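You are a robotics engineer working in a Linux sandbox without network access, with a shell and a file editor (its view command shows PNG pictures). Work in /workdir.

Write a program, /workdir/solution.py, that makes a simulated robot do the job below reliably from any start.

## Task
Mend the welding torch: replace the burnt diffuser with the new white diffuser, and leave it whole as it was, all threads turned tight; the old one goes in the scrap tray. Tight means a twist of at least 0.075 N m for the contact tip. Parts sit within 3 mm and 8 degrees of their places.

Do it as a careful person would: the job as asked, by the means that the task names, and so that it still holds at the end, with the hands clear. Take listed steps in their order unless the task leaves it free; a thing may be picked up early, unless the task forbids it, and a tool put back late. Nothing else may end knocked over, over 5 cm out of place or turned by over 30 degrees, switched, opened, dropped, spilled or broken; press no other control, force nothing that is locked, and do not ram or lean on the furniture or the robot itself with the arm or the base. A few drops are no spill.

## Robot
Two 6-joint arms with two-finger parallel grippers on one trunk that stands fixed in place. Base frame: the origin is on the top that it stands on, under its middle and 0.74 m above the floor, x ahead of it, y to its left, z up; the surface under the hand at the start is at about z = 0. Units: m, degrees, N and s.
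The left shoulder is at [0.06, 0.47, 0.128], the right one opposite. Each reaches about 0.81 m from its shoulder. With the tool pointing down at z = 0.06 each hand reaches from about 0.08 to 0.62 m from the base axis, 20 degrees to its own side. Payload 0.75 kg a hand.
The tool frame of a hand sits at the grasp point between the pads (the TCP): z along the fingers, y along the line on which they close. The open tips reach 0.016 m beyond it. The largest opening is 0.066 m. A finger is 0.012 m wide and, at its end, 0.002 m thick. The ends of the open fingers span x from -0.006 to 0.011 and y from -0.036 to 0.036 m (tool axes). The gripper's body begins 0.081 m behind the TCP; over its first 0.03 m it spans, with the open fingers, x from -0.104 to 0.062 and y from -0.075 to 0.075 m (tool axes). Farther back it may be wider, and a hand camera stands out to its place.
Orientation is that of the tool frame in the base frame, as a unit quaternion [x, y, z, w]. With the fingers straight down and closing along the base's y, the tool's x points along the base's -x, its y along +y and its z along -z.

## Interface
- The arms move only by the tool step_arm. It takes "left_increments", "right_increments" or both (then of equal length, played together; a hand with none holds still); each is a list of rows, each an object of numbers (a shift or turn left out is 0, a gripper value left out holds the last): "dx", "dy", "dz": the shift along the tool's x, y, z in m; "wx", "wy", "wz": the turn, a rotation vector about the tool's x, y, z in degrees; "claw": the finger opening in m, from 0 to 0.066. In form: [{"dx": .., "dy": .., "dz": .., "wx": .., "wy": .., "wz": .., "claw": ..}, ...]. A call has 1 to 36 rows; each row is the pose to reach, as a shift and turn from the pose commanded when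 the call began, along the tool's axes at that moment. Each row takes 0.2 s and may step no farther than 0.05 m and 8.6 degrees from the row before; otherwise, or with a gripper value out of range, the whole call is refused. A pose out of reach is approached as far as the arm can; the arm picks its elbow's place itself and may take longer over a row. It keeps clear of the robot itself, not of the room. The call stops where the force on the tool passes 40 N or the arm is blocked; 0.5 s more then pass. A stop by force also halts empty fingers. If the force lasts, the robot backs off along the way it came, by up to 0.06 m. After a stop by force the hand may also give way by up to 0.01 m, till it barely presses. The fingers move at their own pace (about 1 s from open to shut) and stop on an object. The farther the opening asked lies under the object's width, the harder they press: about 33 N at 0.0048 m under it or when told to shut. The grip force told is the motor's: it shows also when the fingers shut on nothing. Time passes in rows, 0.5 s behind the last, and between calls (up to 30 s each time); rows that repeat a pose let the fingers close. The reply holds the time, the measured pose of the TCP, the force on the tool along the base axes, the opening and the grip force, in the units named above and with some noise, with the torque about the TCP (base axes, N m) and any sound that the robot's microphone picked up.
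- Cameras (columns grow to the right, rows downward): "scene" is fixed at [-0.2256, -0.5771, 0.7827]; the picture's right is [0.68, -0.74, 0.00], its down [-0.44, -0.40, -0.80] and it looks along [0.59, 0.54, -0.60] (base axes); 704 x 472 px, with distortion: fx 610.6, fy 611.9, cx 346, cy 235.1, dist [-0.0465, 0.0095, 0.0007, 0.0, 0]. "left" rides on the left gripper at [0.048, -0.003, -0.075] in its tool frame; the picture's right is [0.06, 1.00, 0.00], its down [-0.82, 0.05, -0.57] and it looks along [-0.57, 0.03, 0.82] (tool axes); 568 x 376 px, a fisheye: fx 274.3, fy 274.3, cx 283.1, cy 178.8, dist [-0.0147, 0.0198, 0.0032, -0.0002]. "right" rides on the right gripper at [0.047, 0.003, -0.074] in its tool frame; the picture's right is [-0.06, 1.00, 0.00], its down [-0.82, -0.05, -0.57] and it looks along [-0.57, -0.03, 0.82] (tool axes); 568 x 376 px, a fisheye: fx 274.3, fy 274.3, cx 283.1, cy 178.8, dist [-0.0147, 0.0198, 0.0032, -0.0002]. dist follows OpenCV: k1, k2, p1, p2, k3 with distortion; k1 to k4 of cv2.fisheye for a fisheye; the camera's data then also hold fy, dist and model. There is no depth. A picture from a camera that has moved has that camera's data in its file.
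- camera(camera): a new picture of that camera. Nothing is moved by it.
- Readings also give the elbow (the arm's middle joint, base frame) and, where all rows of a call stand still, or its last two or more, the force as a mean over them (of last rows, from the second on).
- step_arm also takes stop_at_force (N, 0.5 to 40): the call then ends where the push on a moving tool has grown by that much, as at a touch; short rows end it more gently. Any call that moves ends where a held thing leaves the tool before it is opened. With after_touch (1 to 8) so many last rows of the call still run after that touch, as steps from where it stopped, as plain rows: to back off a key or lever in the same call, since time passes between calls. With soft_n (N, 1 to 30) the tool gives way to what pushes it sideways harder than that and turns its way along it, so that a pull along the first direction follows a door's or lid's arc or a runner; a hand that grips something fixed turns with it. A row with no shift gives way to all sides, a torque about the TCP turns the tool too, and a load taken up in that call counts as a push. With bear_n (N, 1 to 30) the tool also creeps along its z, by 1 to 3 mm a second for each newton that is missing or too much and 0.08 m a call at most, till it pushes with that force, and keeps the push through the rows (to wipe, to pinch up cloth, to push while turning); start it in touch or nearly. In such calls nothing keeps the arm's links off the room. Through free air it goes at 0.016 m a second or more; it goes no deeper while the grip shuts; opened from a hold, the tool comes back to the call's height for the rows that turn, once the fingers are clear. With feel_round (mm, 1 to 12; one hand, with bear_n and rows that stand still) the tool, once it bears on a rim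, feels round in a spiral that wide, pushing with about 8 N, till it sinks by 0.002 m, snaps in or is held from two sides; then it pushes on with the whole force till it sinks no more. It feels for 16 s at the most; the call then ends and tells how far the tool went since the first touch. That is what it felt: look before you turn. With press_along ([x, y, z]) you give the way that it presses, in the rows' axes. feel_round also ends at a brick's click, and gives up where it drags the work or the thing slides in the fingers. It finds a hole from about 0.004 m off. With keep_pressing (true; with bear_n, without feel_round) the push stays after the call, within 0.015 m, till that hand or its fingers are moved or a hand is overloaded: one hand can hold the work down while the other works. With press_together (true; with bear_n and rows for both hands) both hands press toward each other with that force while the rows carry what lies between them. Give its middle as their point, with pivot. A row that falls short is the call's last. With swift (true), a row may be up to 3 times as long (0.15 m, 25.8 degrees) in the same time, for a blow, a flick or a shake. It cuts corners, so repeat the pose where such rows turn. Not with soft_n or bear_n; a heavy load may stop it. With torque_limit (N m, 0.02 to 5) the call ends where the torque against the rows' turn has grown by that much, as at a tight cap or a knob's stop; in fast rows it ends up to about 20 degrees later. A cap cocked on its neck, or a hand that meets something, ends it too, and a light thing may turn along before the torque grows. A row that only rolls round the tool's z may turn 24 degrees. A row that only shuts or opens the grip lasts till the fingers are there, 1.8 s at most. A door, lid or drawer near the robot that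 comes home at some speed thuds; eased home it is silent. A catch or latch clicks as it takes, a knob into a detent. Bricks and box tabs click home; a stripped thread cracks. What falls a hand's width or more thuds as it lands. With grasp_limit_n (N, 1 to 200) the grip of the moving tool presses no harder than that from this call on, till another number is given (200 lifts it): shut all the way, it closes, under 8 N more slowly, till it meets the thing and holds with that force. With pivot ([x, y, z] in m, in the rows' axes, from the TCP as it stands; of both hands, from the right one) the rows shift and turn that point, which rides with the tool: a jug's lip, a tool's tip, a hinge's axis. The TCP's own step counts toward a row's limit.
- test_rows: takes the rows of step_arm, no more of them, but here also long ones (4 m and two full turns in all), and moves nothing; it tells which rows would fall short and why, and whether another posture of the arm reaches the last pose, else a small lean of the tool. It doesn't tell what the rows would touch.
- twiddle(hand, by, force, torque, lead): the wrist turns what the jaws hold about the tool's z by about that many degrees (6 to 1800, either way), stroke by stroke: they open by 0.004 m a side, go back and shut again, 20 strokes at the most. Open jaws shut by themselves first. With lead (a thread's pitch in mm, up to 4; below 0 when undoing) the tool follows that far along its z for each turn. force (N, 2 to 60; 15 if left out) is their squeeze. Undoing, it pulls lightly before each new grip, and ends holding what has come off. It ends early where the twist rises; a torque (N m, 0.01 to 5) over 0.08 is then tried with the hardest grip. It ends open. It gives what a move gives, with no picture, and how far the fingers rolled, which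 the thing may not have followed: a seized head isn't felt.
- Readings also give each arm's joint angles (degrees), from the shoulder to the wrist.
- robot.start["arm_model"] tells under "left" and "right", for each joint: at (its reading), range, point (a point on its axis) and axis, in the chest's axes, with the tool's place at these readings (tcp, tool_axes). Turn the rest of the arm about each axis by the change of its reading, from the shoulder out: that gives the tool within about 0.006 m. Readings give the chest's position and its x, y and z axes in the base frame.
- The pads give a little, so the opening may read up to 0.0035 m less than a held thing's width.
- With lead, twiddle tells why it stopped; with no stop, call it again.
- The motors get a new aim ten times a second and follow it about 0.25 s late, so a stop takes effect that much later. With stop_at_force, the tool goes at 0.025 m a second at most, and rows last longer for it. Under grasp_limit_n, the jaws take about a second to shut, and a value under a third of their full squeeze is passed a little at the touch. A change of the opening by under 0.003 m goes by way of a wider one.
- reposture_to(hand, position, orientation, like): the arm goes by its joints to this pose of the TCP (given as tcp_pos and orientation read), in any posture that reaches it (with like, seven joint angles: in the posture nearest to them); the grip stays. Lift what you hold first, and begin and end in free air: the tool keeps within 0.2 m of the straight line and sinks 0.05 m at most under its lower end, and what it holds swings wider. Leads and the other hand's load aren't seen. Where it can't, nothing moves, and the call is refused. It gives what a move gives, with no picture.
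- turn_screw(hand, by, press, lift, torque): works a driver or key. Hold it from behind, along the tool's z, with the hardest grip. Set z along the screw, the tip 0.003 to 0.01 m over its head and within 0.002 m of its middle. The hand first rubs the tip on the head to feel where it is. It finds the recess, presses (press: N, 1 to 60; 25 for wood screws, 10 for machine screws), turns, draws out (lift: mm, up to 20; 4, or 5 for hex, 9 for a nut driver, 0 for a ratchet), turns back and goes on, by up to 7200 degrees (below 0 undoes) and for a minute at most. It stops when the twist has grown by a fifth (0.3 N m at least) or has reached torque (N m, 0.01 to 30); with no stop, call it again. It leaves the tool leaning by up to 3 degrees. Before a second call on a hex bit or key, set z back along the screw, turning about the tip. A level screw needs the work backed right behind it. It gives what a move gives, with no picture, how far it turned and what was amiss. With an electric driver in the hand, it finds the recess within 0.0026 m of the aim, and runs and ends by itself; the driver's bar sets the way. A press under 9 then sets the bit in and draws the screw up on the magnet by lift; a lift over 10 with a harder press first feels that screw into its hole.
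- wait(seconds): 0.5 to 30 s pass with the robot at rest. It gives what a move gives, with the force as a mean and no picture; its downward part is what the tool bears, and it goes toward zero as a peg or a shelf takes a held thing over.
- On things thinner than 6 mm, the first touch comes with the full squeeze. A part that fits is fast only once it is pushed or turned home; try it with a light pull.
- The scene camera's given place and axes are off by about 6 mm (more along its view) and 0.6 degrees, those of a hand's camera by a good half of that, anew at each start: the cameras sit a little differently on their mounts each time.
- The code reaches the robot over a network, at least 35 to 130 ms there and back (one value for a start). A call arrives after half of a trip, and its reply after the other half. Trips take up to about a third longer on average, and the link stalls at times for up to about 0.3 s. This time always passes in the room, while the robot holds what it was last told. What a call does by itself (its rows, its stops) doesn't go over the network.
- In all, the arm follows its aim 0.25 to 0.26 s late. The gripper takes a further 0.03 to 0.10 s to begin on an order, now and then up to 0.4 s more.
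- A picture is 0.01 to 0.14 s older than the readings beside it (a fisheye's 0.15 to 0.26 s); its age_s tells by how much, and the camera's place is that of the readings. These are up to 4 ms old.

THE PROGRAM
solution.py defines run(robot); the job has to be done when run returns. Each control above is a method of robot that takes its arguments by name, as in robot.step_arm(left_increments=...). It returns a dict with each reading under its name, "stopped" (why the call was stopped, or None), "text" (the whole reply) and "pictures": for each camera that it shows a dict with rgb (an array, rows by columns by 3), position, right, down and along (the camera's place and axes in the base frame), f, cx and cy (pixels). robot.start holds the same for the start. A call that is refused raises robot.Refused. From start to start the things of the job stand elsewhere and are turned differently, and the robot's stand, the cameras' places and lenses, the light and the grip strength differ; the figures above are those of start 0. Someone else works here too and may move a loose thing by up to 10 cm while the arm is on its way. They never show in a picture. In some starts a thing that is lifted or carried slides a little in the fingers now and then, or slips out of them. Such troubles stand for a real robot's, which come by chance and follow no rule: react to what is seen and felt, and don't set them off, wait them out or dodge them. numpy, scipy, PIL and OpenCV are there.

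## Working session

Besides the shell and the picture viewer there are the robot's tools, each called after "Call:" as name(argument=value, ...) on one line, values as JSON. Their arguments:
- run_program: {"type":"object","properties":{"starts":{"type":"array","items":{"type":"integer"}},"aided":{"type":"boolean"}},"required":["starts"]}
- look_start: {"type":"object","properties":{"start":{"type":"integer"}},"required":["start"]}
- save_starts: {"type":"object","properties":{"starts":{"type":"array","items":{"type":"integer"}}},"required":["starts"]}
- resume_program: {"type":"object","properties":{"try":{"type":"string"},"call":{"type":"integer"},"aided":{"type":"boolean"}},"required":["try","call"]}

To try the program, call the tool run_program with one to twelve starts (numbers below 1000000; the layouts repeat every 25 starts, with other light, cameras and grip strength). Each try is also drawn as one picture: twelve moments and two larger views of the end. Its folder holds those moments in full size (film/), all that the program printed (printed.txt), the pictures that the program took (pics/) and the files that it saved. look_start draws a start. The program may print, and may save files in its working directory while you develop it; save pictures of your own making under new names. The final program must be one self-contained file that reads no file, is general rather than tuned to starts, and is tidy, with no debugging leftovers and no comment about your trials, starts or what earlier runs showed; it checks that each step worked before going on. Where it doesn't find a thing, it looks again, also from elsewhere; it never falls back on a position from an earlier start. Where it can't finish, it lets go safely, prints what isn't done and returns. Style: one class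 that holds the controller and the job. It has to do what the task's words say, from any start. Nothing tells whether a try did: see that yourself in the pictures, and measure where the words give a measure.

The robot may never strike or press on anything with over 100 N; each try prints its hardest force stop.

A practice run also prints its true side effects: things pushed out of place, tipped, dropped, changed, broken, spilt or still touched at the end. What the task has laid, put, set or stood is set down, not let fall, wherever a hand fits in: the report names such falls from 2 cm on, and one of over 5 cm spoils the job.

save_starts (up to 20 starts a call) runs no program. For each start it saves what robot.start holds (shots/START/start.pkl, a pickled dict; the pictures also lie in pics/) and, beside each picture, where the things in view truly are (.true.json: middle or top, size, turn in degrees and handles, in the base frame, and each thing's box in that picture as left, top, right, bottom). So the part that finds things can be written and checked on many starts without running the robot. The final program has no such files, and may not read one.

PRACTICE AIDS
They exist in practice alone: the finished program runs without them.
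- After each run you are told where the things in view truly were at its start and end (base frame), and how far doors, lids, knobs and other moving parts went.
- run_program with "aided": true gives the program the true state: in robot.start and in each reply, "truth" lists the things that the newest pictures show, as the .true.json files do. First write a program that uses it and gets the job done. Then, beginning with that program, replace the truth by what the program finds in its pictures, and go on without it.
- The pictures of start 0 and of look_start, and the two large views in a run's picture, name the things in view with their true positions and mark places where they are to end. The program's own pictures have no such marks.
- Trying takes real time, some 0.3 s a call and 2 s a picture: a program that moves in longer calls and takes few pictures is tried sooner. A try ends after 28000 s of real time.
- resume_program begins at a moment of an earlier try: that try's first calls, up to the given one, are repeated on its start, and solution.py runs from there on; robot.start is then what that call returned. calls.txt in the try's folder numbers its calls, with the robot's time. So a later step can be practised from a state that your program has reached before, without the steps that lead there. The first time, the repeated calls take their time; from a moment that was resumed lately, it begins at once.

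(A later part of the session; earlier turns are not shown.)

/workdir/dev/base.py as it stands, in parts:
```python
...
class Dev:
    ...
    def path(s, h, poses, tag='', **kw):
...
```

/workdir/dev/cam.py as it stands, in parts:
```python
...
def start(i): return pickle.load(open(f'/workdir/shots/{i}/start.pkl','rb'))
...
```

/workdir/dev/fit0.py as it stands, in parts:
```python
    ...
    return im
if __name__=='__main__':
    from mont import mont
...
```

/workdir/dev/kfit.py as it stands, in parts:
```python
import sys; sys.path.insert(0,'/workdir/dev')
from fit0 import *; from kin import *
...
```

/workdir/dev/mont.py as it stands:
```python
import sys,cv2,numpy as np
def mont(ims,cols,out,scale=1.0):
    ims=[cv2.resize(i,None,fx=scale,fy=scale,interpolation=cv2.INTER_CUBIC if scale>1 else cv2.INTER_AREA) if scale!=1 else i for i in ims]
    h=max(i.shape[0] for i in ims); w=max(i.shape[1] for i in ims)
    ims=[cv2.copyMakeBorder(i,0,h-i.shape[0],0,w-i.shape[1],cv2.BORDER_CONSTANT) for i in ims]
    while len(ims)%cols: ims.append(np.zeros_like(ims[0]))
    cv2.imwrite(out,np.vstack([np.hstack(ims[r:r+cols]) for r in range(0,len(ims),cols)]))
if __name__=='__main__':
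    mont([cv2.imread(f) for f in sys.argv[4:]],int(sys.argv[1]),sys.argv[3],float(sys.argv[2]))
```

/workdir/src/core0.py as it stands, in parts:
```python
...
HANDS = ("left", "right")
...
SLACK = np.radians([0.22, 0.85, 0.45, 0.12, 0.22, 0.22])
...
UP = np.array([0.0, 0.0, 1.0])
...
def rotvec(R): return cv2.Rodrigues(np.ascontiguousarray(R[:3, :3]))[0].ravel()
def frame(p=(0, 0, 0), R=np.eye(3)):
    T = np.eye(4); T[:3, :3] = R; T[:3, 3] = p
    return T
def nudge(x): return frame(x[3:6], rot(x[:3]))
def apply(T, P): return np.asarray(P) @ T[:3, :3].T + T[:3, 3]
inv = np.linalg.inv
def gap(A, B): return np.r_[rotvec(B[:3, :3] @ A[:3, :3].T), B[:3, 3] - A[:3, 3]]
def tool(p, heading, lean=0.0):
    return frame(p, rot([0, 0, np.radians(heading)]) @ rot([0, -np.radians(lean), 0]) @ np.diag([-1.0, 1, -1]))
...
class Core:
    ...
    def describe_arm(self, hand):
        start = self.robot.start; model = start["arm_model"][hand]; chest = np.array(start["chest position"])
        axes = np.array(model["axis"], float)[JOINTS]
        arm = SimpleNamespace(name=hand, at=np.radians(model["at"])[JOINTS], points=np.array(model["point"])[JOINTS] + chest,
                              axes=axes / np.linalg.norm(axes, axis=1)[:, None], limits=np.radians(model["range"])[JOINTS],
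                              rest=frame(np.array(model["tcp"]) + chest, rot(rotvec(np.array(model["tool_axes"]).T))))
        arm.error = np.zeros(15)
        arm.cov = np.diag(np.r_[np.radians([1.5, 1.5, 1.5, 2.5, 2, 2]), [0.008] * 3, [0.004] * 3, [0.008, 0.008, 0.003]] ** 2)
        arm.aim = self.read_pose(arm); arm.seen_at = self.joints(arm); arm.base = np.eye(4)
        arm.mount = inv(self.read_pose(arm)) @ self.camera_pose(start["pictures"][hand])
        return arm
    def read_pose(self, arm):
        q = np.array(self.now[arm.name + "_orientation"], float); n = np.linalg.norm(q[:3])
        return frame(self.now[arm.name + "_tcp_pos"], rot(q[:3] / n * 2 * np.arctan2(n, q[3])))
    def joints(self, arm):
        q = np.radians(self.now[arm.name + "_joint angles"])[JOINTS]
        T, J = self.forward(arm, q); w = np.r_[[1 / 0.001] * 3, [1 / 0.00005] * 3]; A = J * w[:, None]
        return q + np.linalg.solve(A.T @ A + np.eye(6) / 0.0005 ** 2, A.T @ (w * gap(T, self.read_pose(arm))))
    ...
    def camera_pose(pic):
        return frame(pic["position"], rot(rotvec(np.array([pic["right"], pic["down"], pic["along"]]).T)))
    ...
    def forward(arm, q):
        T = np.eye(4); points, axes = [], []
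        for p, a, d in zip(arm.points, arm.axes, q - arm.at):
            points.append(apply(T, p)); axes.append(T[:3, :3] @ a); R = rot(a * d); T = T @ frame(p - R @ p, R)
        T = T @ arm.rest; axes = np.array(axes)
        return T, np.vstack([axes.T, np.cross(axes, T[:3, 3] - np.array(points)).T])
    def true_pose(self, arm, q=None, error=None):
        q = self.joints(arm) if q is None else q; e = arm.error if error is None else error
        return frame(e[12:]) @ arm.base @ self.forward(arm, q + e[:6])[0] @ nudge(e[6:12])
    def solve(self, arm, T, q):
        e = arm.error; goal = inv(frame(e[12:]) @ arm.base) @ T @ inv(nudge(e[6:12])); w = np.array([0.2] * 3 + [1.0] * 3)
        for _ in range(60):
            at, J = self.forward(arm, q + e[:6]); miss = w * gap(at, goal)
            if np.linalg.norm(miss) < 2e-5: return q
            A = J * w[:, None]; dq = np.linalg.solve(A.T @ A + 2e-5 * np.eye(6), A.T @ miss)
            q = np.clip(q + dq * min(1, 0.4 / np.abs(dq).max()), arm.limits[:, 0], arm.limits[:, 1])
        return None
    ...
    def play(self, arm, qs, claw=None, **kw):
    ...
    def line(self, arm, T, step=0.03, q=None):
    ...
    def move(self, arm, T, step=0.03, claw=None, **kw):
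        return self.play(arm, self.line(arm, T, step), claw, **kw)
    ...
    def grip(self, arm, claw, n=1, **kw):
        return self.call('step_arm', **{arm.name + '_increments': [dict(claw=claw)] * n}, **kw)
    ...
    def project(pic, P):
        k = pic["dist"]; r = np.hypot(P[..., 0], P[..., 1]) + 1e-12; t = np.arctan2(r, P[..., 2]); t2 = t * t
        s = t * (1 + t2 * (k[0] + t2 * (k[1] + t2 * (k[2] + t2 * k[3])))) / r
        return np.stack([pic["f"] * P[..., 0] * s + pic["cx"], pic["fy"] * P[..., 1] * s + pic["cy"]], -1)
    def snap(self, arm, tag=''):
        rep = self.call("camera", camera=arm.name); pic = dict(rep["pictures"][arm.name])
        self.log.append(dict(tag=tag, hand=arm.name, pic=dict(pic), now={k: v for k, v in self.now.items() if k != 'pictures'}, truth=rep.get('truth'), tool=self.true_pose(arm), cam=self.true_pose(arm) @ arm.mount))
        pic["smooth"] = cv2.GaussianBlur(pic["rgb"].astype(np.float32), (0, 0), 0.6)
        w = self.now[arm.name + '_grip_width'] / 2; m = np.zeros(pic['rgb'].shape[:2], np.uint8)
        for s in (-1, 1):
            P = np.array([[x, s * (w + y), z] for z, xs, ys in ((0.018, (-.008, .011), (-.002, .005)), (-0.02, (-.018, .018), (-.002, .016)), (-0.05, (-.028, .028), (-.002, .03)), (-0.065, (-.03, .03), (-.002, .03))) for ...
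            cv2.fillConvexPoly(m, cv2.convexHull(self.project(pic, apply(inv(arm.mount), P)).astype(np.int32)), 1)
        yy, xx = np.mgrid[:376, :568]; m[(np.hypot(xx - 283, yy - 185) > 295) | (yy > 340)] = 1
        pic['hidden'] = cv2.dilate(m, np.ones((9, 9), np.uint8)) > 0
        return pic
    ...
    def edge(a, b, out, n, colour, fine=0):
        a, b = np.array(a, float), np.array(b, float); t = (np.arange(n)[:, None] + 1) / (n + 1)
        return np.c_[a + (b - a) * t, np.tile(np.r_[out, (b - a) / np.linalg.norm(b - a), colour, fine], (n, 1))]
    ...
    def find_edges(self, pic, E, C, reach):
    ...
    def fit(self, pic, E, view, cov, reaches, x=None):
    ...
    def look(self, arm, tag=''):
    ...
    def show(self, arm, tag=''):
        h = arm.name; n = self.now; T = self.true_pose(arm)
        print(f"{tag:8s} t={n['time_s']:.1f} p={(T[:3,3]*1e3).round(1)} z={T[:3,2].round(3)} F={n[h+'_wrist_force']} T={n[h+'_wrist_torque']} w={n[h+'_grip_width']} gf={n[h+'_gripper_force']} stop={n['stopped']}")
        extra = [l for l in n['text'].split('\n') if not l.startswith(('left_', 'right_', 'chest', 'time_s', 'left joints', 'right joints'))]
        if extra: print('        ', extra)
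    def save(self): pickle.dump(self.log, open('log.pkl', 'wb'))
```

View /workdir/v/a.png

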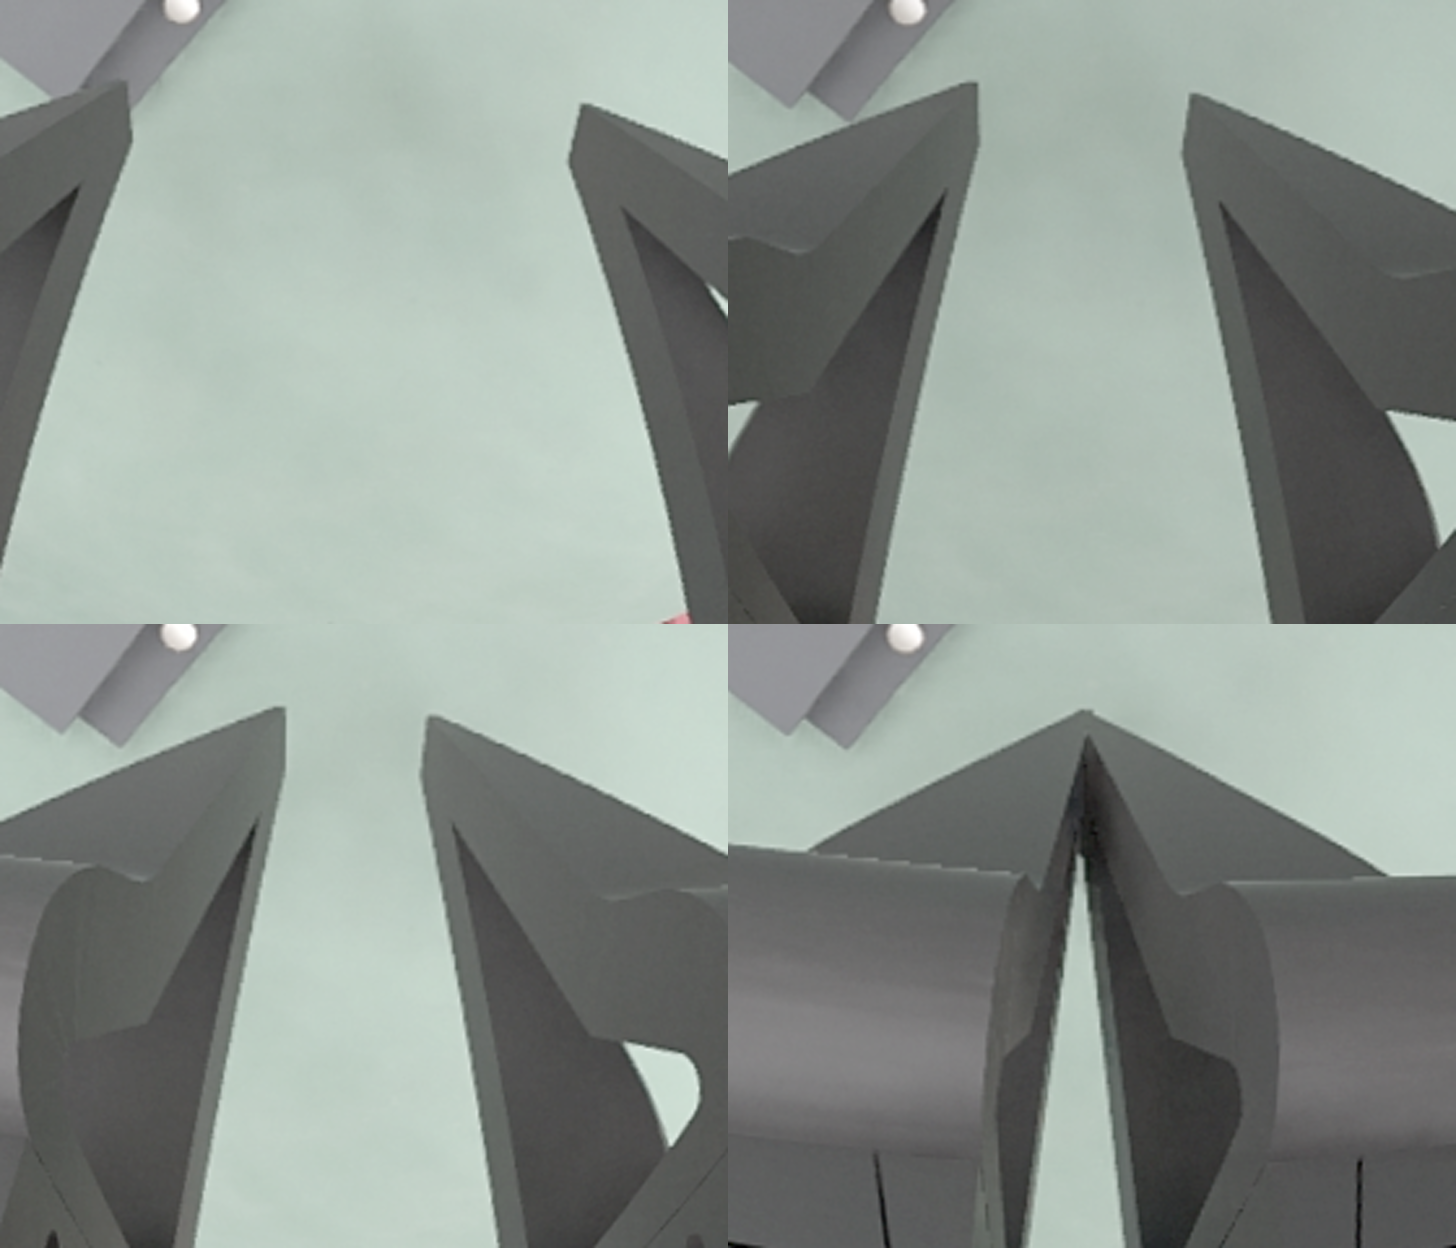

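```bash
cd /workdir; cat > dev/fingerba.py <<'E'
import sys; sys.path.insert(0,'/workdir/dev'); sys.path.insert(0,'/workdir/src')
from cam import start; from core0 import *; from mont import mont
from scipy.optimize import least_squares
from scipy.sparse import lil_matrix
from scipy.spatial.transform import Rotation as Rot
c=Core.__new__(Core)
items=[];mounts=[]
def add(pic,now,h,key):
    pic=dict(pic); pic['smooth']=cv2.GaussianBlur(pic['rgb'].astype(np.float32),(0,0),.6); pic['hidden']=np.zeros((376,568),bool)
    M=inv(frame(now[h+'_tcp_pos'],Rot.from_quat(now[h+'_orientation']).as_matrix()))@Core.camera_pose(pic)
    if key not in [m[0] for m in mounts]: mounts.append((key,M))
    items.append(dict(pic=pic,w=now[h+'_grip_width'],k=[m[0] for m in mounts].index(key)))
for st in(0,23):
    for e in pickle.load(open(f'/workdir/runs/005_start{st}/log.pkl','rb')):
        if e['tag']=='finger' and e['now'][e['hand']+'_grip_width']>.005: add(e['pic'],e['now'],e['hand'],(st,e['hand']))
for st in range(25):
    s=start(st)
    for h in HANDS: add(s['pictures'][h],s,h,(st,h))
G=np.array([[-.006,0,.012],[-.024,.002,-.04],[.006,0,.012],[.006,.002,.012],[.016,.016,-.025]])
def edges(G,w):
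    E=[]
    for s in(-1,1):
        P=(G+[0,w/2,0])*[1,s,1]
        E+=[c.edge(P[0],P[1],[-.3,-s,0],20,-GREY),c.edge(P[0],P[2],[0,-s,0.1],6,-GREY),c.edge(P[3],P[4],[1,s*.3,.5],16,-GREY)]
    return np.vstack(E)
X=np.zeros((len(mounts),6)); sig=np.array([.006]*3+[.003]*3)
for reach in(25,18,12,8,5,3,2,2):
    for it in items:
        it['m'],it['n'],it['ok'],_=c.find_edges(it['pic'],edges(G,it['w']),inv(mounts[it['k']][1]@nudge(X[it['k']])),reach)
    def f(x):
        g=G+x[:15].reshape(5,3); Y=X+x[15:].reshape(-1,6)
        r=[((c.project(it['pic'],apply(inv(mounts[it['k']][1]@nudge(Y[it['k']])),edges(g,it['w'])[it['ok'],:3]))-it['m'][it['ok']])*it['n'][it['ok']]).sum(1) for it in items]
        return np.r_[np.concatenate(r),(Y/sig).ravel()*.3,x[:15]/.01]
    n=15+X.size; m=len(f(np.zeros(n))); S=lil_matrix((m,n),dtype=int); S[:,:15]=1; a=0
    for it in items: k=it['ok'].sum(); S[a:a+k,15+6*it['k']:21+6*it['k']]=1; a+=k
    for j in range(X.size): S[a+j,15+j]=1
    r=least_squares(f,np.zeros(n),jac_sparsity=S,loss='cauchy',f_scale=reach/6,x_scale='jac',max_nfev=8,tr_options=dict(atol=1e-10,btol=1e-10,maxiter=500))
    G=G+r.x[:15].reshape(5,3); X=X+r.x[15:].reshape(-1,6); print(reach,np.median(np.abs(r.fun[:a])).round(3),(G*1e3).round(1).tolist())
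for h in HANDS:
    k=[i for i,m in enumerate(mounts) if m[0][1]==h]; M=[mounts[i][1]@nudge(X[i]) for i in k]
    print(h,'true pos',np.mean([m[:3,3] for m in M],0)*1e3,np.std([m[:3,3] for m in M],0)*1e3,'given',np.mean([mounts[i][1][:3,3] for i in k],0)*1e3,np.std([mounts[i][1][:3,3] for i in k],0)*1e3,'X',np.degrees(X[k,:3].mean(0)),np.degrees(X[k,:3].std(0)),X[k,3:].mean(0)*1e3,X[k,3:].std(0)*1e3)
ims=[]
for it in [items[i] for i in(0,3,7,30,41,52)]:
    im=cv2.resize(it['pic']['rgb'][90:330,100:470,::-1],None,fx=1.5,fy=1.5)
    for u,v in (c.project(it['pic'],apply(inv(mounts[it['k']][1]@nudge(X[it['k']])),edges(G,it['w'])[:,:3]))-[100,90]+.5)*1.5-.5: cv2.circle(im,(int(round(u)),int(round(v))),1,(0,0,255),-1)
    ims.append(im)
mont(ims,3,'/workdir/v/a.png'); pickle.dump((G,X,mounts),open('/workdir/dev/finger.pkl','wb'))
E
time python3 dev/fingerba.py
```

```text
25 1.559 [[-5.0, 0.3, 11.5], [-22.1, 2.8, -47.4], [35.7, -0.6, 13.5], [6.5, 3.9, 13.4], [16.1, 16.5, -24.7]]
18 0.607 [[-4.7, 0.4, 16.1], [-21.2, 3.5, -50.2], [23.1, -1.8, 16.7], [6.5, 4.2, 13.5], [16.0, 16.5, -24.9]]
12 0.313 [[-4.8, 0.6, 17.2], [-21.3, 4.2, -44.4], [22.5, -1.9, 16.2], [6.5, 4.5, 13.7], [15.9, 17.2, -24.9]]
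8 0.191 [[-4.2, 0.3, 16.9], [-21.4, 5.0, -36.4], [25.9, -1.5, 15.7], [6.6, 4.5, 13.8], [15.7, 18.2, -25.1]]
5 0.113 [[-3.6, 0.1, 16.6], [-21.5, 5.1, -35.1], [27.4, -0.6, 16.5], [6.8, 4.0, 14.0], [15.5, 19.3, -25.2]]
3 0.086 [[-3.2, -0.1, 16.5], [-21.6, 5.2, -35.0], [26.8, -0.0, 16.7], [7.1, 3.1, 14.3], [15.3, 20.2, -25.3]]
2 0.079 [[-3.1, -0.1, 16.6], [-21.6, 5.2, -34.9], [26.4, 0.0, 16.7], [7.1, 3.1, 14.4], [15.3, 20.3, -25.3]]
2 0.078 [[-3.1, -0.1, 16.5], [-21.6, 5.2, -34.9], [26.6, 0.2, 17.2], [7.1, 3.1, 14.4], [15.3, 20.3, -25.3]]
left true pos [ 46.494   -2.3555 -73.0474] [1.8971 1.65   3.197 ] given [ 48.092   -2.7581 -74.6193] [0.7125 0.7142 0.133 ] X [-0.322   0.1538 -0.033 ] [0.1841 0.2755 0.2378] [0.3063 0.4208 2.2189] [1.9166 2.274  2.94  ]
right true pos [ 47.028    3.4157 -74.8044] [2.512  1.9882 3.4984] given [ 47.7726   2.8359 -74.3868] [0.908  0.7955 0.2011] X [-0.4119 -0.0976  0.0186] [0.1612 0.1929 0.2302] [0.6256 0.8187 0.0663] [1.8539 1.6442 4.1862]
real	0m23.677s
user	0m23.405s
sys	0m0.347s
```

View /workdir/v/a.png

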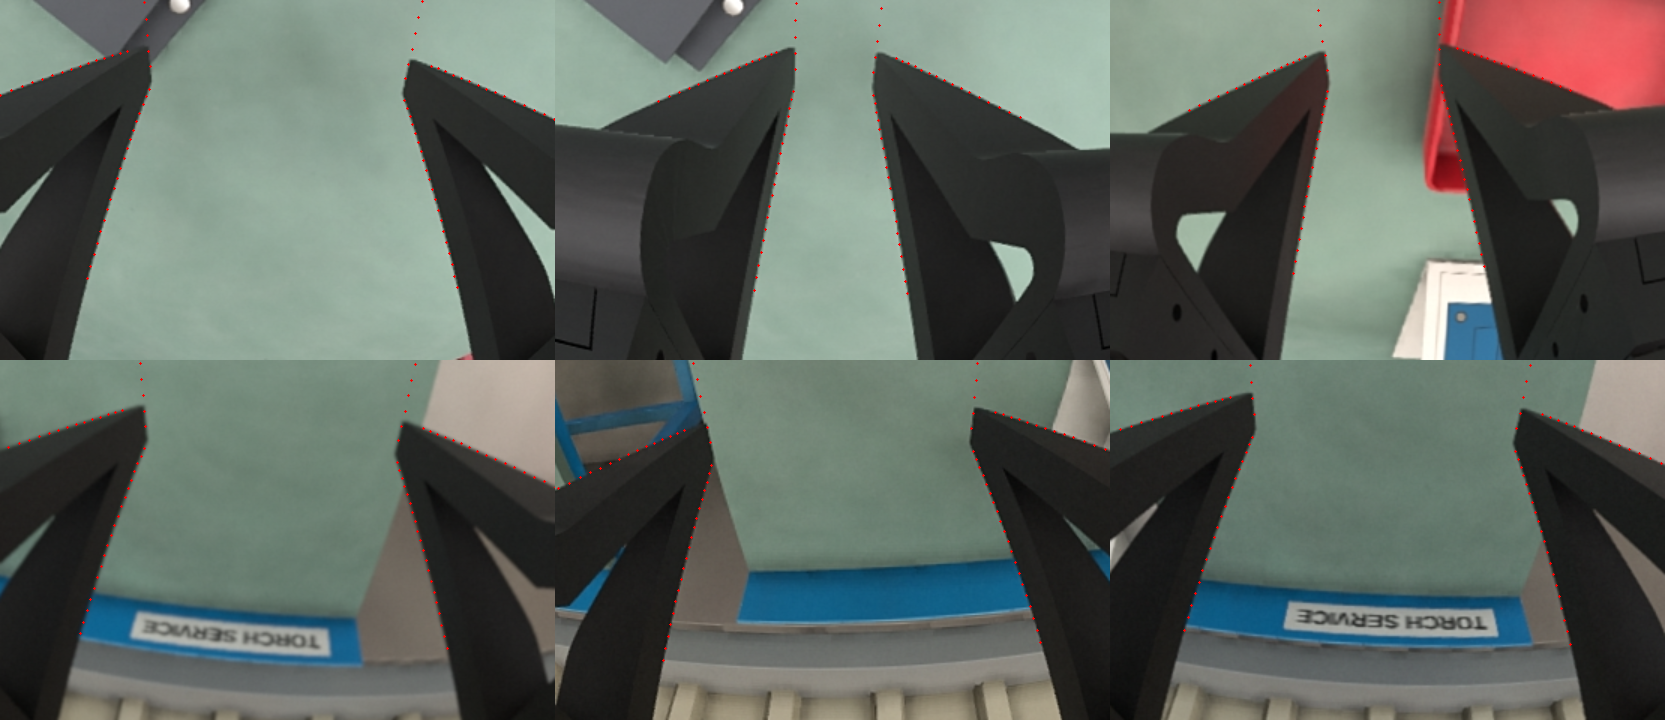

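```bash
cd /workdir; python3 - <<'E'
s=open('dev/fingerba.py').read()
s=s.replace("G=np.array([[-.006,0,.012],[-.024,.002,-.04],[.006,0,.012],[.006,.002,.012],[.016,.016,-.025]])","G=np.array([[-.0035,0,.016],[-.0216,.0052,-.035],[.007,0,.016],[.007,.003,.0144],[.0153,.0203,-.025]]); FREE=np.array([1,1,1,1,1,0,0,1,0,1,1,0,1,1,0.])")
s=s.replace("g=G+x[:15].reshape(5,3);","g=G+(x[:15]*FREE).reshape(5,3); g[2,2]=g[0,2];").replace("G=G+r.x[:15].reshape(5,3);","G=G+(r.x[:15]*FREE).reshape(5,3); G[2,2]=G[0,2];").replace("(25,18,12,8,5,3,2,2)","(25,18,12,8,5,3,2,2,2,2,2,2)").replace("x[:15]/.01]","x[:15]/.1]").replace("max_nfev=8","max_nfev=15").replace("maxiter=500","maxiter=3000")
open('dev/fingerba.py','w').write(s)
E
python3 dev/fingerba.py | tail -4
```

```text
2 0.081 [[-2.6, -0.1, 16.8], [-21.4, 5.2, -35.0], [7.0, -0.0, 16.8], [7.7, 3.0, 14.4], [15.6, 20.2, -25.0]]
2 0.081 [[-2.6, -0.1, 16.8], [-21.4, 5.2, -35.0], [7.0, -0.0, 16.8], [7.7, 3.0, 14.4], [15.6, 20.2, -25.0]]
left true pos [ 46.4142  -2.6665 -72.417 ] [2.1059 1.6085 3.9738] given [ 48.092   -2.7581 -74.6193] [0.7125 0.7142 0.133 ] X [-0.0981  0.2352 -0.0895] [0.1667 0.1971 0.1817] [-0.0089  0.1077  2.7696] [1.8327 2.3402 3.84  ]
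right true pos [ 47.115    3.4873 -74.7312] [2.5811 2.0123 3.6875] given [ 47.7726   2.8359 -74.3868] [0.908  0.7955 0.2011] X [-0.1782 -0.131   0.0179] [0.1538 0.1718 0.228 ] [0.692  0.7019 0.0737] [1.9352 1.6336 4.3882]
```

```bash
cd /workdir
cat > src/core1.py <<'E'

import builtins
def print(*a, **k):
    with open('debug.txt', 'a') as f: builtins.print(*a, file=f, **k)

class Dev(Core):
    def __init__(self, robot, resume=None):
        self.n = 0
        if 'arm_model' in robot.start and resume is None:
            super().__init__(robot)
        else:
            self.robot = robot; self.log = []; self.__dict__.update(pickle.load(open(resume, 'rb')))
    def call(self, name, **kw):
        rep = super().call(name, **kw); self.n += 1
        return rep
    def mark(self, tag):
        pickle.dump({k: v for k, v in self.__dict__.items() if k not in ('robot', 'log')}, open(f'state_{tag}.pkl', 'wb')); print('MARK', tag, 'call', self.n)
    def calibrate(self, arm):
        pic = self.snap(arm, 'fingers'); pic['hidden'][:] = False; w = self.now[arm.name + '_grip_width']; E = []
        G = np.array([[-.002, -.0001, .016], [-.0208, .0052, -.0358], [.0076, 0, .016], [.0083, .003, .0136], [.0162, .0202, -.0258]])
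        for s in (-1, 1):
            P = (G + [0, w / 2, 0]) * [1, s, 1]
            E += [self.edge(P[0], P[1], [-.3, -s, 0], 20, -GREY), self.edge(P[0], P[2], [0, -s, 0.1], 6, -GREY), self.edge(P[3], P[4], [1, s * .3, .5], 16, -GREY)]
        x, post, good, vis = self.fit(pic, np.vstack(E), lambda x: inv(arm.mount @ nudge(x)), np.diag([.004] * 3 + [.002, .002, .004]) ** 2, [(r, 0) for r in (25, 18, 12, 8, 5, 3, 2, 1.5, 1.5)])
        arm.mount = arm.mount @ nudge(x); print('fingers', good, vis, np.degrees(x[:3]), x[3:] * 1e3)
    def aim_joints(self, arm):
        q = self.joints(arm)
        for _ in range(3):
            at, J = self.forward(arm, q); q = q + np.linalg.solve(J, gap(at, arm.aim))
        return q
    def sync(self, arm, T=None):
        A = self.read_pose(arm) if T is None else self.forward(arm, self.solve(arm, T, self.joints(arm)))[0]
        v = rotvec(A); a = np.linalg.norm(v); t0 = self.now['time_s']
        self.call('reposture_to', hand=arm.name, position=[float(x) for x in A[:3, 3]], orientation=[float(x) for x in np.r_[v / a * np.sin(a / 2), np.cos(a / 2)]])
        arm.aim = A; print('sync', round(self.now['time_s'] - t0, 1), np.degrees(self.aim_joints(arm) - self.joints(arm)).round(2)); self.show(arm)
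    def settle(self, arm, T, tol=0.0003, ztol=0.0015, tries=8, point=np.zeros(3)):
        for i in range(tries):
            q = self.joints(arm); u = self.aim_joints(arm); A = self.true_pose(arm, q); g = gap(A, T); miss = apply(T, point) - apply(A, point)
            print('   settle', i, np.degrees(g[:3]).round(2), (miss * 1e3).round(2), 'tension', ((u - q) / SLACK).round(1))
            if np.linalg.norm(miss[:2]) < tol and abs(miss[2]) < ztol and np.linalg.norm(g[:3]) < 0.015: return True
            dq = self.solve(arm, T, q) - q
            if np.linalg.norm(miss[:2]) < 0.0015 and abs(miss[2]) < ztol and np.linalg.norm(g[:2]) < 0.008:
                J = np.array([(apply(self.true_pose(arm, q + 1e-4 * e), point) - apply(A, point)) / 1e-4 for e in np.eye(6)[3:5]]).T[:2]
                dq = np.r_[0, 0, 0, np.linalg.solve(J, miss[:2]), 0]
            s = np.sign(dq); need = np.abs(dq) > np.radians([.04, .08, .08, .03, .03, .3])
            u = np.where(need, q + dq + s * np.maximum(s * (u - q), 0.8 * SLACK), q + np.clip(u - q, -0.7 * SLACK, 0.7 * SLACK))
            self.play(arm, [u])
    def place(self, arm, T, step=0.03, claw=None, **kw):
        self.move(arm, T, step, claw); return self.settle(arm, T, **kw)
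E
cat > dev/e4.py <<'E'
def run(robot):
    d = Dev(robot)
    T = np.array([t for t in robot.start['truth'] if t['name'] == 'gas nozzle'][0]['centre']) * [1, 1, 0]
    for a in d.arms.values(): a.base = frame(-T)
    L, R = d.arms['left'], d.arms['right']
    try:
        for a in (L, R): d.calibrate(a); d.sync(a)
        d.move(L, tool([-0.05, 0.25, 0.28], 0))
        d.move(R, tool([-0.05, -0.12, 0.27], 30, 10)); d.look(R)
        d.move(R, tool([-0.04, -0.13, 0.2], 70, 25)); d.look(R)
        d.move(R, tool([-0.05, -0.2, 0.2], 70, 25))
        d.move(L, tool([-0.02, 0.10, 0.28], 0)); d.look(L)
        d.move(L, tool([-0.01, 0.03, 0.23], -70, 10)); d.look(L)
        for p in ([0.002, 0.001, 0.22], [0.0, 0.001, 0.225], [0, 0, 0.215]): d.place(L, tool(p, -60, 15))
        d.look(L)
        d.place(L, tool([0, 0, 0.15], -60, 15), step=0.015); d.look(L); d.show(L)
        d.mark('a')
        d.grip(L, 0.0, 2); d.show(L, 'grip'); d.snap(L, 'gripped')
        for z in (0.154, 0.158, 0.162, 0.166, 0.17, 0.18, 0.19, 0.2):
            d.move(L, tool([0, 0, z], -60, 15)); d.show(L, str(z))
            if d.now['stopped']: return
        d.move(L, tool([0, 0, 0.25], -60, 15), step=0.01); d.show(L); d.top = None; d.look(L, 'nozzle lifted')
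        d.mark('b')
        d.move(L, tool([-0.1, 0.13, 0.25], -60, 15)); d.move(L, tool([-0.14, 0.1, 0.10], -60, 15)); d.look(L, 'nozzle over table')
        d.move(R, tool([-0.015, -0.045, 0.16], 70, 45)); d.look(R, 'side')
        d.move(R, tool([-0.008, -0.02, 0.15], 70, 60)); d.look(R, 'side')
        d.move(R, tool([-0.008, -0.02, 0.19], 70, 20)); d.look(R, 'side')
        d.move(R, tool([-0.05, -0.15, 0.17], 70, 50))
        d.mark('c')
    finally: d.save()
E
cat src/core0.py src/core1.py dev/e4.py > solution.py
```

```text
(no output)
```

Call:
run_program(starts=[20], aided=true)

```text
start 20: the program crashed; ended at 63 s after 73 calls; force stops 0; side effects: torch nozzle is still touched; picture: runs/006_start20/film.png
truly, at the start (base frame, m): white diffuser middle [0.344, 0.162, 0.012], turned -3.0 degrees; contact tip middle [0.31, 0.05, 0.163], turned -90.0 degrees; gas nozzle middle [0.31, 0.05, 0.145], turned -90.0 degrees; torch scrap top [0.26, -0.19, 0.004], turned -90.0 degrees; torch leaflet middle [0.522, 0.129, 0.133], turned -96.0 degrees; scrap tray middle [0.26, -0.19, 0.015], turned -90.0 degrees
truly, at the end (base frame, m): white diffuser middle [0.344, 0.162, 0.012], turned -3.0 degrees; contact tip middle [0.31, 0.05, 0.163], turned -90.0 degrees; gas nozzle middle [0.17, 0.156, 0.094], turned -90.0 degrees; burnt diffuser middle [0.31, 0.05, 0.137], turned -90.0 degrees; torch scrap top [0.26, -0.19, 0.004], turned -90.0 degrees; torch leaflet middle [0.522, 0.129, 0.133], turned -96.0 degrees; scrap tray middle [0.26, -0.19, 0.015], turned -90.0 degrees
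Traceback (most recent call last):
  File "solution.py", line 278, in run
    d.move(R, tool([-0.05, -0.15, 0.17], 70, 50))
    ~~~~~~^^^^^^^^^^^^^^^^^^^^^^^^^^^^^^^^^^^^^^^
  File "solution.py", line 101, in move
    return self.play(arm, self.line(arm, T, step), claw, **kw)
                          ~~~~~~~~~^^^^^^^^^^^^^^
  File "solution.py", line 95, in line
    if q is None: raise RuntimeError('out of reach')
                  ^^^^^^^^^^^^^^^^^^^^^^^^^^^^^^^^^^
RuntimeError: out of reach
```

```bash
cd /workdir; cat runs/006_start20/debug.txt | cut -c1-220; python3 dev/mont.py 3 1 v/a.png $(ls runs/006_start20/pics/*.png | tail -9)
```

```text
fingers 72 84 [ 0.0292  0.0901 -0.0655] [ 0.3277 -3.4705  8.3199]
sync 0.9 [-0.06 -0.17  0.05  0.06  0.05  0.12]
         t=0.9 p=[ -1.6 124.3 334.7] z=[-0.01   0.008 -1.   ] F=[-0.7, 0.4, 1.6] T=[0.01, -0.04, 0.01] w=0.0661 gf=0.1 stop=None
fingers 74 84 [-0.0822  0.0273  0.3701] [-0.2222  2.1103  4.6002]
sync 0.9 [ 0.02 -0.03  0.02 -0.03 -0.   -0.08]
         t=1.8 p=[  -9.5 -520.5  325.7] z=[-0.008 -0.003 -1.   ] F=[0.5, 0.3, 2.9] T=[0.04, -0.06, -0.03] w=0.0661 gf=0.2 stop=None
look 2  right 140/171 d [ 0.3  -0.35  2.31] [ 3.6 -1.5 -8.7] tcp [-0.0589 -0.1237  0.2685]
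look 3  right 122/183 d [-0.27  0.25  0.18] [-3.6 -1.4  2.6] tcp [-0.0361 -0.1286  0.1825]
look 4  left 204/255 d [-0.49  0.97 -0.59] [ 4.7 -3.3  0.4] tcp [-0.0219  0.1082  0.2722]
look 5  left 95/156 d [-0.15  0.06 -0.14] [-0.4  1.9 -0.3] tcp [-0.0091  0.0308  0.2291]
   settle 0 [-1.05 -0.91  0.14] [ 1.04 -3.5   6.32] tension [ 1.1 -0.2 -1.5 -2.7 -2.2  1.7]
   settle 1 [-0.17 -0.11 -0.28] [0.01 0.3  3.91] tension [ 0.9 -1.  -2.6 -2.  -0.2  0.2]
   settle 2 [ 0.15  0.09 -0.28] [-0.78  1.3   0.19] tension [-1.  -1.2 -2.1  1.5  1.5 -2.3]
   settle 3 [-0.82 -0.34  0.19] [ 0.91 -1.67  4.89] tension [-0.7 -1.5 -0.3  2.3  0.6 -1.5]
   settle 4 [-0.63 -0.57  0.17] [ 1.46 -1.21  4.93] tension [-0.5 -1.7 -2.   0.6 -1.4 -0.7]
   settle 5 [-0.09 -0.23  0.2 ] [0.02 0.49 2.1 ] tension [-0.3 -1.9 -2.1 -2.6 -1.1 -0.3]
   settle 6 [-0.3   0.18  0.1 ] [-0.69 -0.27  1.5 ] tension [ 0.7 -2.1 -0.7 -0.2  0.9 -1.1]
   settle 7 [-0.3  -0.04  0.24] [0.42 0.22 2.4 ] tension [ 0.4 -0.7 -0.9  0.9  1.2 -0.4]
   settle 0 [-0.9  -0.51  0.16] [-0.65 -2.23  7.83] tension [ 1.  -0.4 -1.8 -0.6  0.6  1.8]
   settle 1 [-0.49 -0.24 -0.31] [ 0.22 -0.18  3.61] tension [ 0.7 -1.2 -2.2  0.4  0.4  0.1]
   settle 2 [-0.3  -0.01  0.17] [-0.1   0.73  2.41] tension [-1.2 -1.5 -2.1  1.8 -0.7 -0.3]
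   settle 3 [ 0.08 -0.11  0.12] [-0.9   1.42  1.91] tension [-0.8 -1.9 -0.5  0.2  0.2  0.1]
   settle 4 [-0.48 -0.46  0.03] [ 0.22 -0.61  4.81] tension [ 1.2 -2.3 -0.1 -2.3  0.9 -0.3]
   settle 5 [-0.64 -0.47  0.29] [ 0.93 -0.8   4.3 ] tension [ 1.3 -2.6 -1.4 -3.5 -0.5  0.6]
   settle 6 [-0.55 -0.21 -0.1 ] [-0.01 -0.86  2.99] tension [ 0.6 -2.9 -1.7 -2.5 -1.8  0.4]
   settle 7 [ 0.2   0.16 -0.1 ] [-0.59  0.33 -1.1 ] tension [ 0.7 -2.8 -1.5  1.2 -1.3  0.4]
   settle 0 [-0.09 -0.4  -0.02] [ 1.41 -0.25  0.75] tension [-0.  -0.  -0.2 -2.4 -0.9 -0.2]
   settle 1 [-0.35 -0.06 -0.06] [-0.36 -0.69  2.21] tension [ 0.1 -0.2 -0.3 -1.5 -1.4 -0.2]
   settle 2 [-0.21 -0.16 -0.08] [-0.1  -0.2   2.31] tension [ 0.1 -1.  -1.2  0.7 -1.1 -0.2]
   settle 3 [-0.13 -0.32 -0.09] [0.2  0.03 2.21] tension [ 0.3 -1.2 -1.5 -0.8  0.9 -0.2]
   settle 4 [-0.24 -0.31  0.12] [ 0.41 -0.26  2.22] tension [ 1.  -1.4 -1.7 -2.4  0.2  0.8]
   settle 5 [-0.24 -0.14  0.01] [-0.19 -0.29  1.9 ] tension [ 1.2 -1.6 -1.9 -2.5 -1.   0.2]
   settle 6 [0.14 0.09 0.02] [-0.29  1.39 -0.69] tension [ 1.  -1.8 -1.1 -0.5 -1.  -0.2]
   settle 7 [-0.03  0.02  0.14] [ 0.24  0.99 -0.59] tension [ 0.5 -0.7 -0.7 -1.8  1.7  0.2]
look 6  left 47/120 d [ 0.16 -0.03  0.02] [-1.3 -0.9  0.6] tcp [-0.0012 -0.0002  0.2142]
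   settle 0 [-0.42 -0.08  0.17] [1.47 0.32 1.32] tension [-1.  -0.2  0.3  1.4 -1.4 -0.4]
   settle 1 [-0.32 -0.4  -0.28] [ 0.05 -1.3   3.73] tension [-0.4 -1.1  0.1  0.1 -1.2 -0.6]
   settle 2 [-0.35 -0.39 -0.14] [ 0.25 -1.29  3.74] tension [ 1.3 -1.3 -1.5 -2.1  1.  -0. ]
   settle 3 [-0.39 -0.35  0.07] [ 0.44 -1.21  3.53] tension [ 1.7 -1.5 -2.2 -3.4  0.9  0.8]
   settle 4 [-0.29  0.35  0.48] [ 0.74  1.42 -0.1 ] tension [ 0.2 -1.8 -1.4  0.2 -0.1  0.3]
   settle 5 [-0.45 -0.09  0.2 ] [ 0.92 -0.58  2.91] tension [-1.3 -2.   0.3  1.9 -1.   0.2]
   settle 6 [-0.3  -0.19 -0.04] [-0.33 -1.22  3.02] tension [-0.7 -2.2 -1.4  1.6 -0.6  0.3]
   settle 7 [-0.44 -0.23 -0.12] [ 0.44 -1.29  2.02] tension [ 0.9 -2.3 -1.7 -0.4 -0.3 -0.7]
look 7  left 20/127 d [ 0.04  0.11 -0.  ] [ 0.9 -0.3  0. ] tcp [-0.0002  0.0001  0.1487]
         t=45.2 p=[ -0.2   0.1 148.7] z=[ 0.127 -0.223 -0.966] F=[1.5, -2.4, -1.1] T=[0.2, 0.06, 0.02] w=0.0661 gf=0.1 stop=None
MARK a call 52
grip     t=46.9 p=[  0.2   0.1 149.1] z=[ 0.131 -0.223 -0.966] F=[1.2, -0.9, -2.6] T=[-0.03, 0.04, 0.03] w=0.0262 gf=32.8 stop=None
0.154    t=47.8 p=[  0.    0.  149.1] z=[ 0.13  -0.222 -0.966] F=[-2.2, 3.4, 0.5] T=[-0.35, -0.22, 0.04] w=0.0262 gf=33.1 stop=None
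0.158    t=48.6 p=[  0.    0.1 149.1] z=[ 0.126 -0.216 -0.968] F=[-1.2, 0.9, -0.9] T=[-0.37, -0.2, 0.0] w=0.0262 gf=33.0 stop=None
0.162    t=49.4 p=[ -0.1   0.6 149.3] z=[ 0.123 -0.21  -0.97 ] F=[-1.4, 1.4, -3.6] T=[-0.4, -0.25, -0.02] w=0.0262 gf=33.2 stop=None
0.166    t=50.2 p=[  0.1   1.  149.5] z=[ 0.12  -0.203 -0.972] F=[-1.3, 0.1, -7.6] T=[-0.47, -0.23, 0.01] w=0.0262 gf=32.8 stop=None
0.17     t=51.0 p=[  0.1   1.1 149.6] z=[ 0.114 -0.195 -0.974] F=[-0.1, 0.0, -11.9] T=[-0.43, -0.23, 0.01] w=0.0262 gf=33.0 stop=None
0.18     t=51.8 p=[ -0.1   1.2 157.1] z=[ 0.11  -0.188 -0.976] F=[-0.4, 1.0, -10.3] T=[-0.33, -0.18, 0.03] w=0.0262 gf=33.1 stop=None
0.19     t=52.6 p=[ -0.1   1.5 165.9] z=[ 0.106 -0.182 -0.978] F=[-1.3, 2.0, -6.3] T=[-0.2, -0.11, -0.02] w=0.0262 gf=33.2 stop=None
         ['heard: pop']
0.2      t=53.4 p=[ -0.1   1.9 173.9] z=[ 0.104 -0.177 -0.979] F=[-1.4, 1.3, -6.2] T=[-0.15, -0.08, -0.02] w=0.0262 gf=33.1 stop=None
         t=55.2 p=[  1.3  -0.  232.1] z=[ 0.113 -0.192 -0.975] F=[-3.5, 5.9, -6.6] T=[-0.17, -0.1, -0.03] w=0.0262 gf=33.2 stop=None
look 9 nozzle lifted left 38/74 d [ 0.09 -0.05  0.01] [-0.4 -0.4  0.1] tcp [0.0007 0.     0.2317]
MARK b call 64
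look 10 nozzle over table left 64/124 d [-0.1   0.07  0.04] [ 3.3  0.5 -1.8] tcp [-0.1367  0.1039  0.1028]
look 11 side right 80/111 d [ 0.08 -0.07 -0.11] [-0.7 -0.9 -1.4] tcp [-0.0159 -0.0531  0.1493]
look 12 side right 85/108 d [-0.03  0.04 -0.1 ] [-0.8  0.   0.3] tcp [-0.0063 -0.0197  0.1485]
look 13 side right 92/110 d [-0.14 -0.11 -0.02] [-0.1  1.7  0.7] tcp [-0.0068 -0.0215  0.1463]
```

View /workdir/v/a.png

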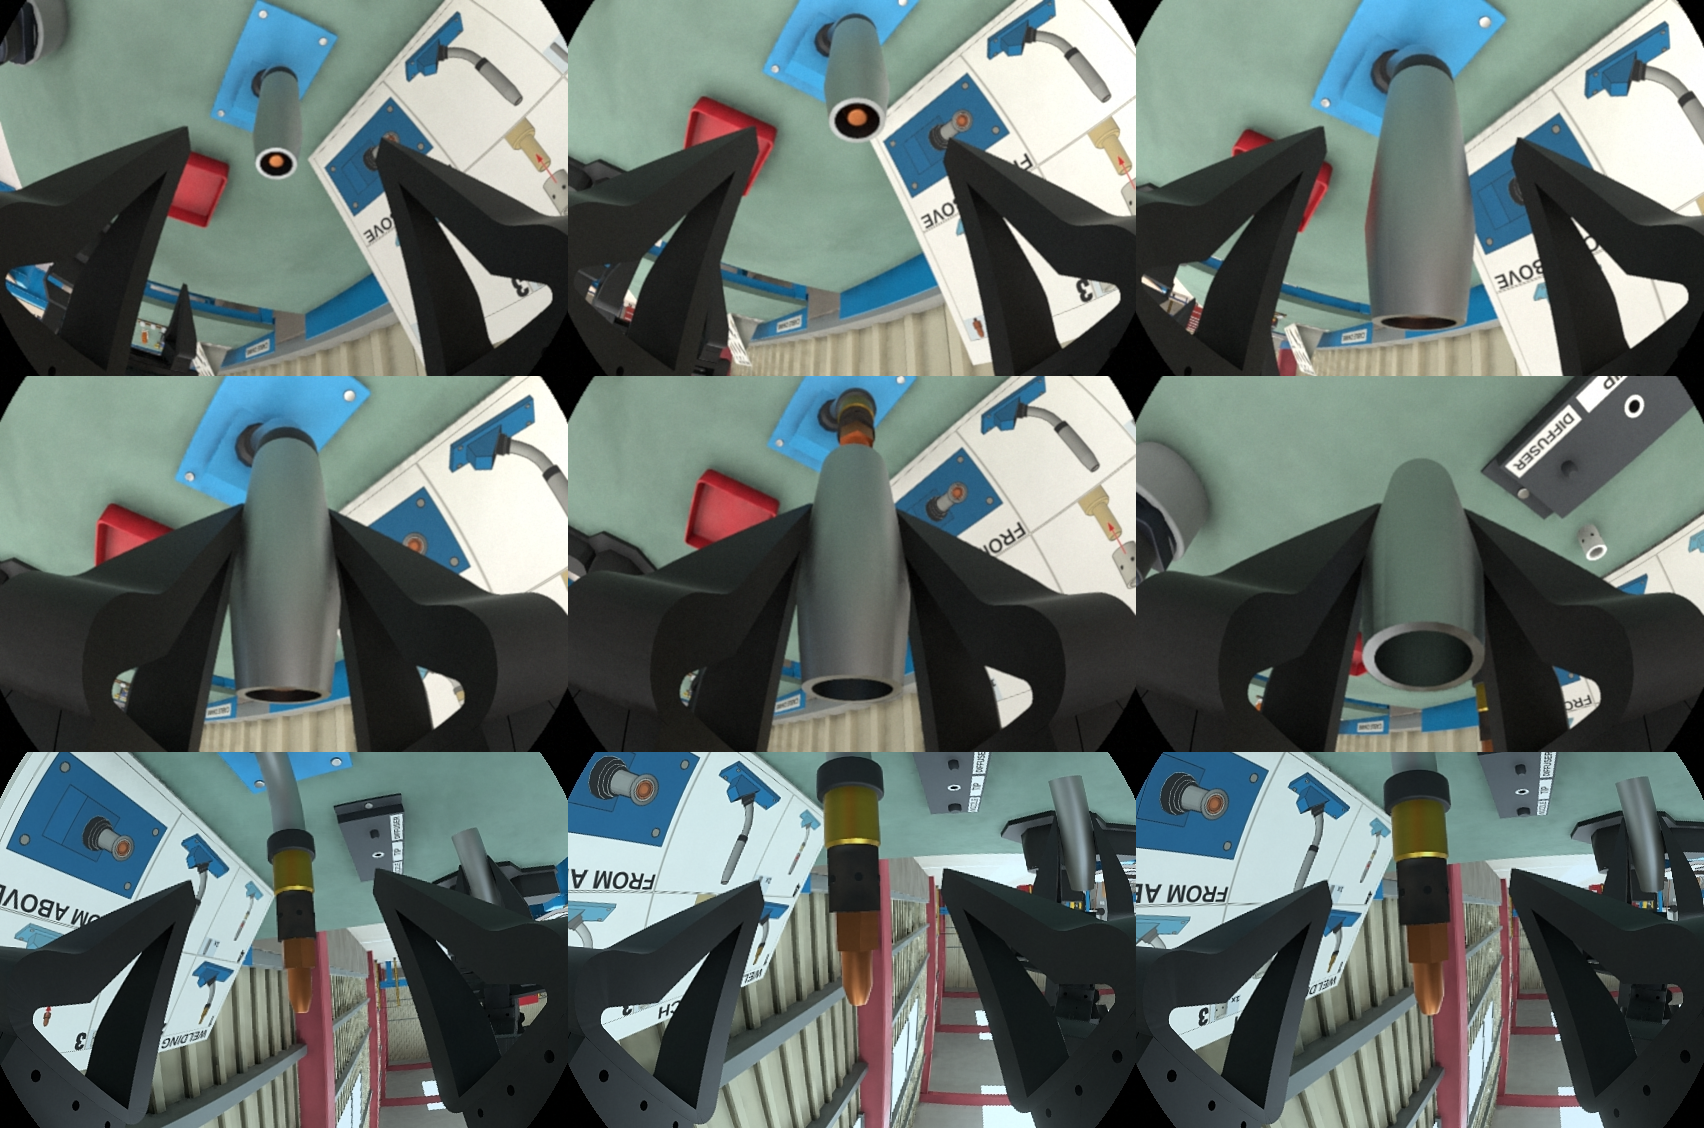

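```bash
cd /workdir
cat > dev/e5.py <<'E'
def run(robot):
    d = Dev(robot)
    T = np.array([t for t in robot.start['truth'] if t['name'] == 'gas nozzle'][0]['centre']) * [1, 1, 0]
    for a in d.arms.values(): a.base = frame(-T)
    L, R = d.arms['left'], d.arms['right']; rec = []
    def note(tag): rec.append((tag, d.now['time_s'], d.aim_joints(L), d.joints(L), d.now['left_wrist_force'], d.now['left_wrist_torque'], L.aim[:3, 3].copy(), d.now['left_tcp_pos']))
    d.sync(R, tool([-0.05, -0.4, 0.28], 0))
    d.sync(L, tool([-0.05, 0.0, 0.25], -60, 10)); note('s')
    u = d.aim_joints(L); st = np.radians([0.06, 0.2, 0.12, 0.05, 0.07, 0.07])
    for s, n in ((1, 16), (-1, 32), (1, 24)):
        for i in range(n):
            u = u + s * st; d.play(L, [u]); note('stair')
    for i in range(3): d.call('wait', seconds=3); note('wait')
    for k in range(6):
        d.move(L, tool([-0.05 + 0.001 * (k // 2), 0.0, 0.25], -60, 10)); note('up')
        for z in (0.232, 0.228, 0.224, 0.22):
            d.move(L, tool([-0.05 + 0.001 * (k // 2), 0.0, z], -60, 10), step=0.006); note('dn')
    d.sync(L); note('s')
    pickle.dump(rec, open('rec.pkl', 'wb'))
E
cat src/core0.py src/core1.py dev/e5.py > solution.py
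cat > /tmp/a.py <<'E'
import sys; sys.path.insert(0,'/workdir/dev'); sys.path.insert(0,'/workdir/src')
from core0 import *; from mont import mont
def side(e,z0,z1,res=0.00012,w=0.025,axis=(0,0)):
    C=e['cam']; d=np.r_[C[:2,3]-axis,0]; d/=np.linalg.norm(d); t=np.cross(UP,d)
    Z,U=np.meshgrid(np.arange(z1,z0,-res),np.arange(-w,w,res),indexing='ij')
    uv=Core.project(e['pic'],apply(inv(C),np.r_[axis,0]+Z[...,None]*UP+U[...,None]*t)).astype(np.float32)
    im=cv2.remap(e['pic']['rgb'][...,::-1].copy(),uv[...,0],uv[...,1],cv2.INTER_CUBIC); im=(255*(im/255.)**.7).astype(np.uint8)
    for z in np.arange(np.ceil(z0/.005)*.005,z1,.005):
        r=int(round((z1-z)/res)); cv2.line(im,(0,r),(50,r),(0,255,255),1); cv2.putText(im,f'{z*1000:.0f}',(2,r-2),0,.4,(0,0,255),1)
    for u in np.arange(-.015,.0151,.005): c=int(round((u+w)/res)); cv2.line(im,(c,0),(c,20),(0,0,255),1)
    print('cam',C[:3,3]); return im
if __name__=='__main__':
    L=pickle.load(open('runs/006_start20/log.pkl','rb'))
    mont([side(L[k],0.085,0.195) for k in (7,11,12)],3,'/workdir/v/a.png')
E
cp /tmp/a.py dev/side.py; python3 /tmp/a.py
```

```text
cam [-0.0334  0.0511  0.2005]
cam [-0.0462 -0.1291  0.171 ]
cam [-0.0368 -0.0985  0.1462]
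```

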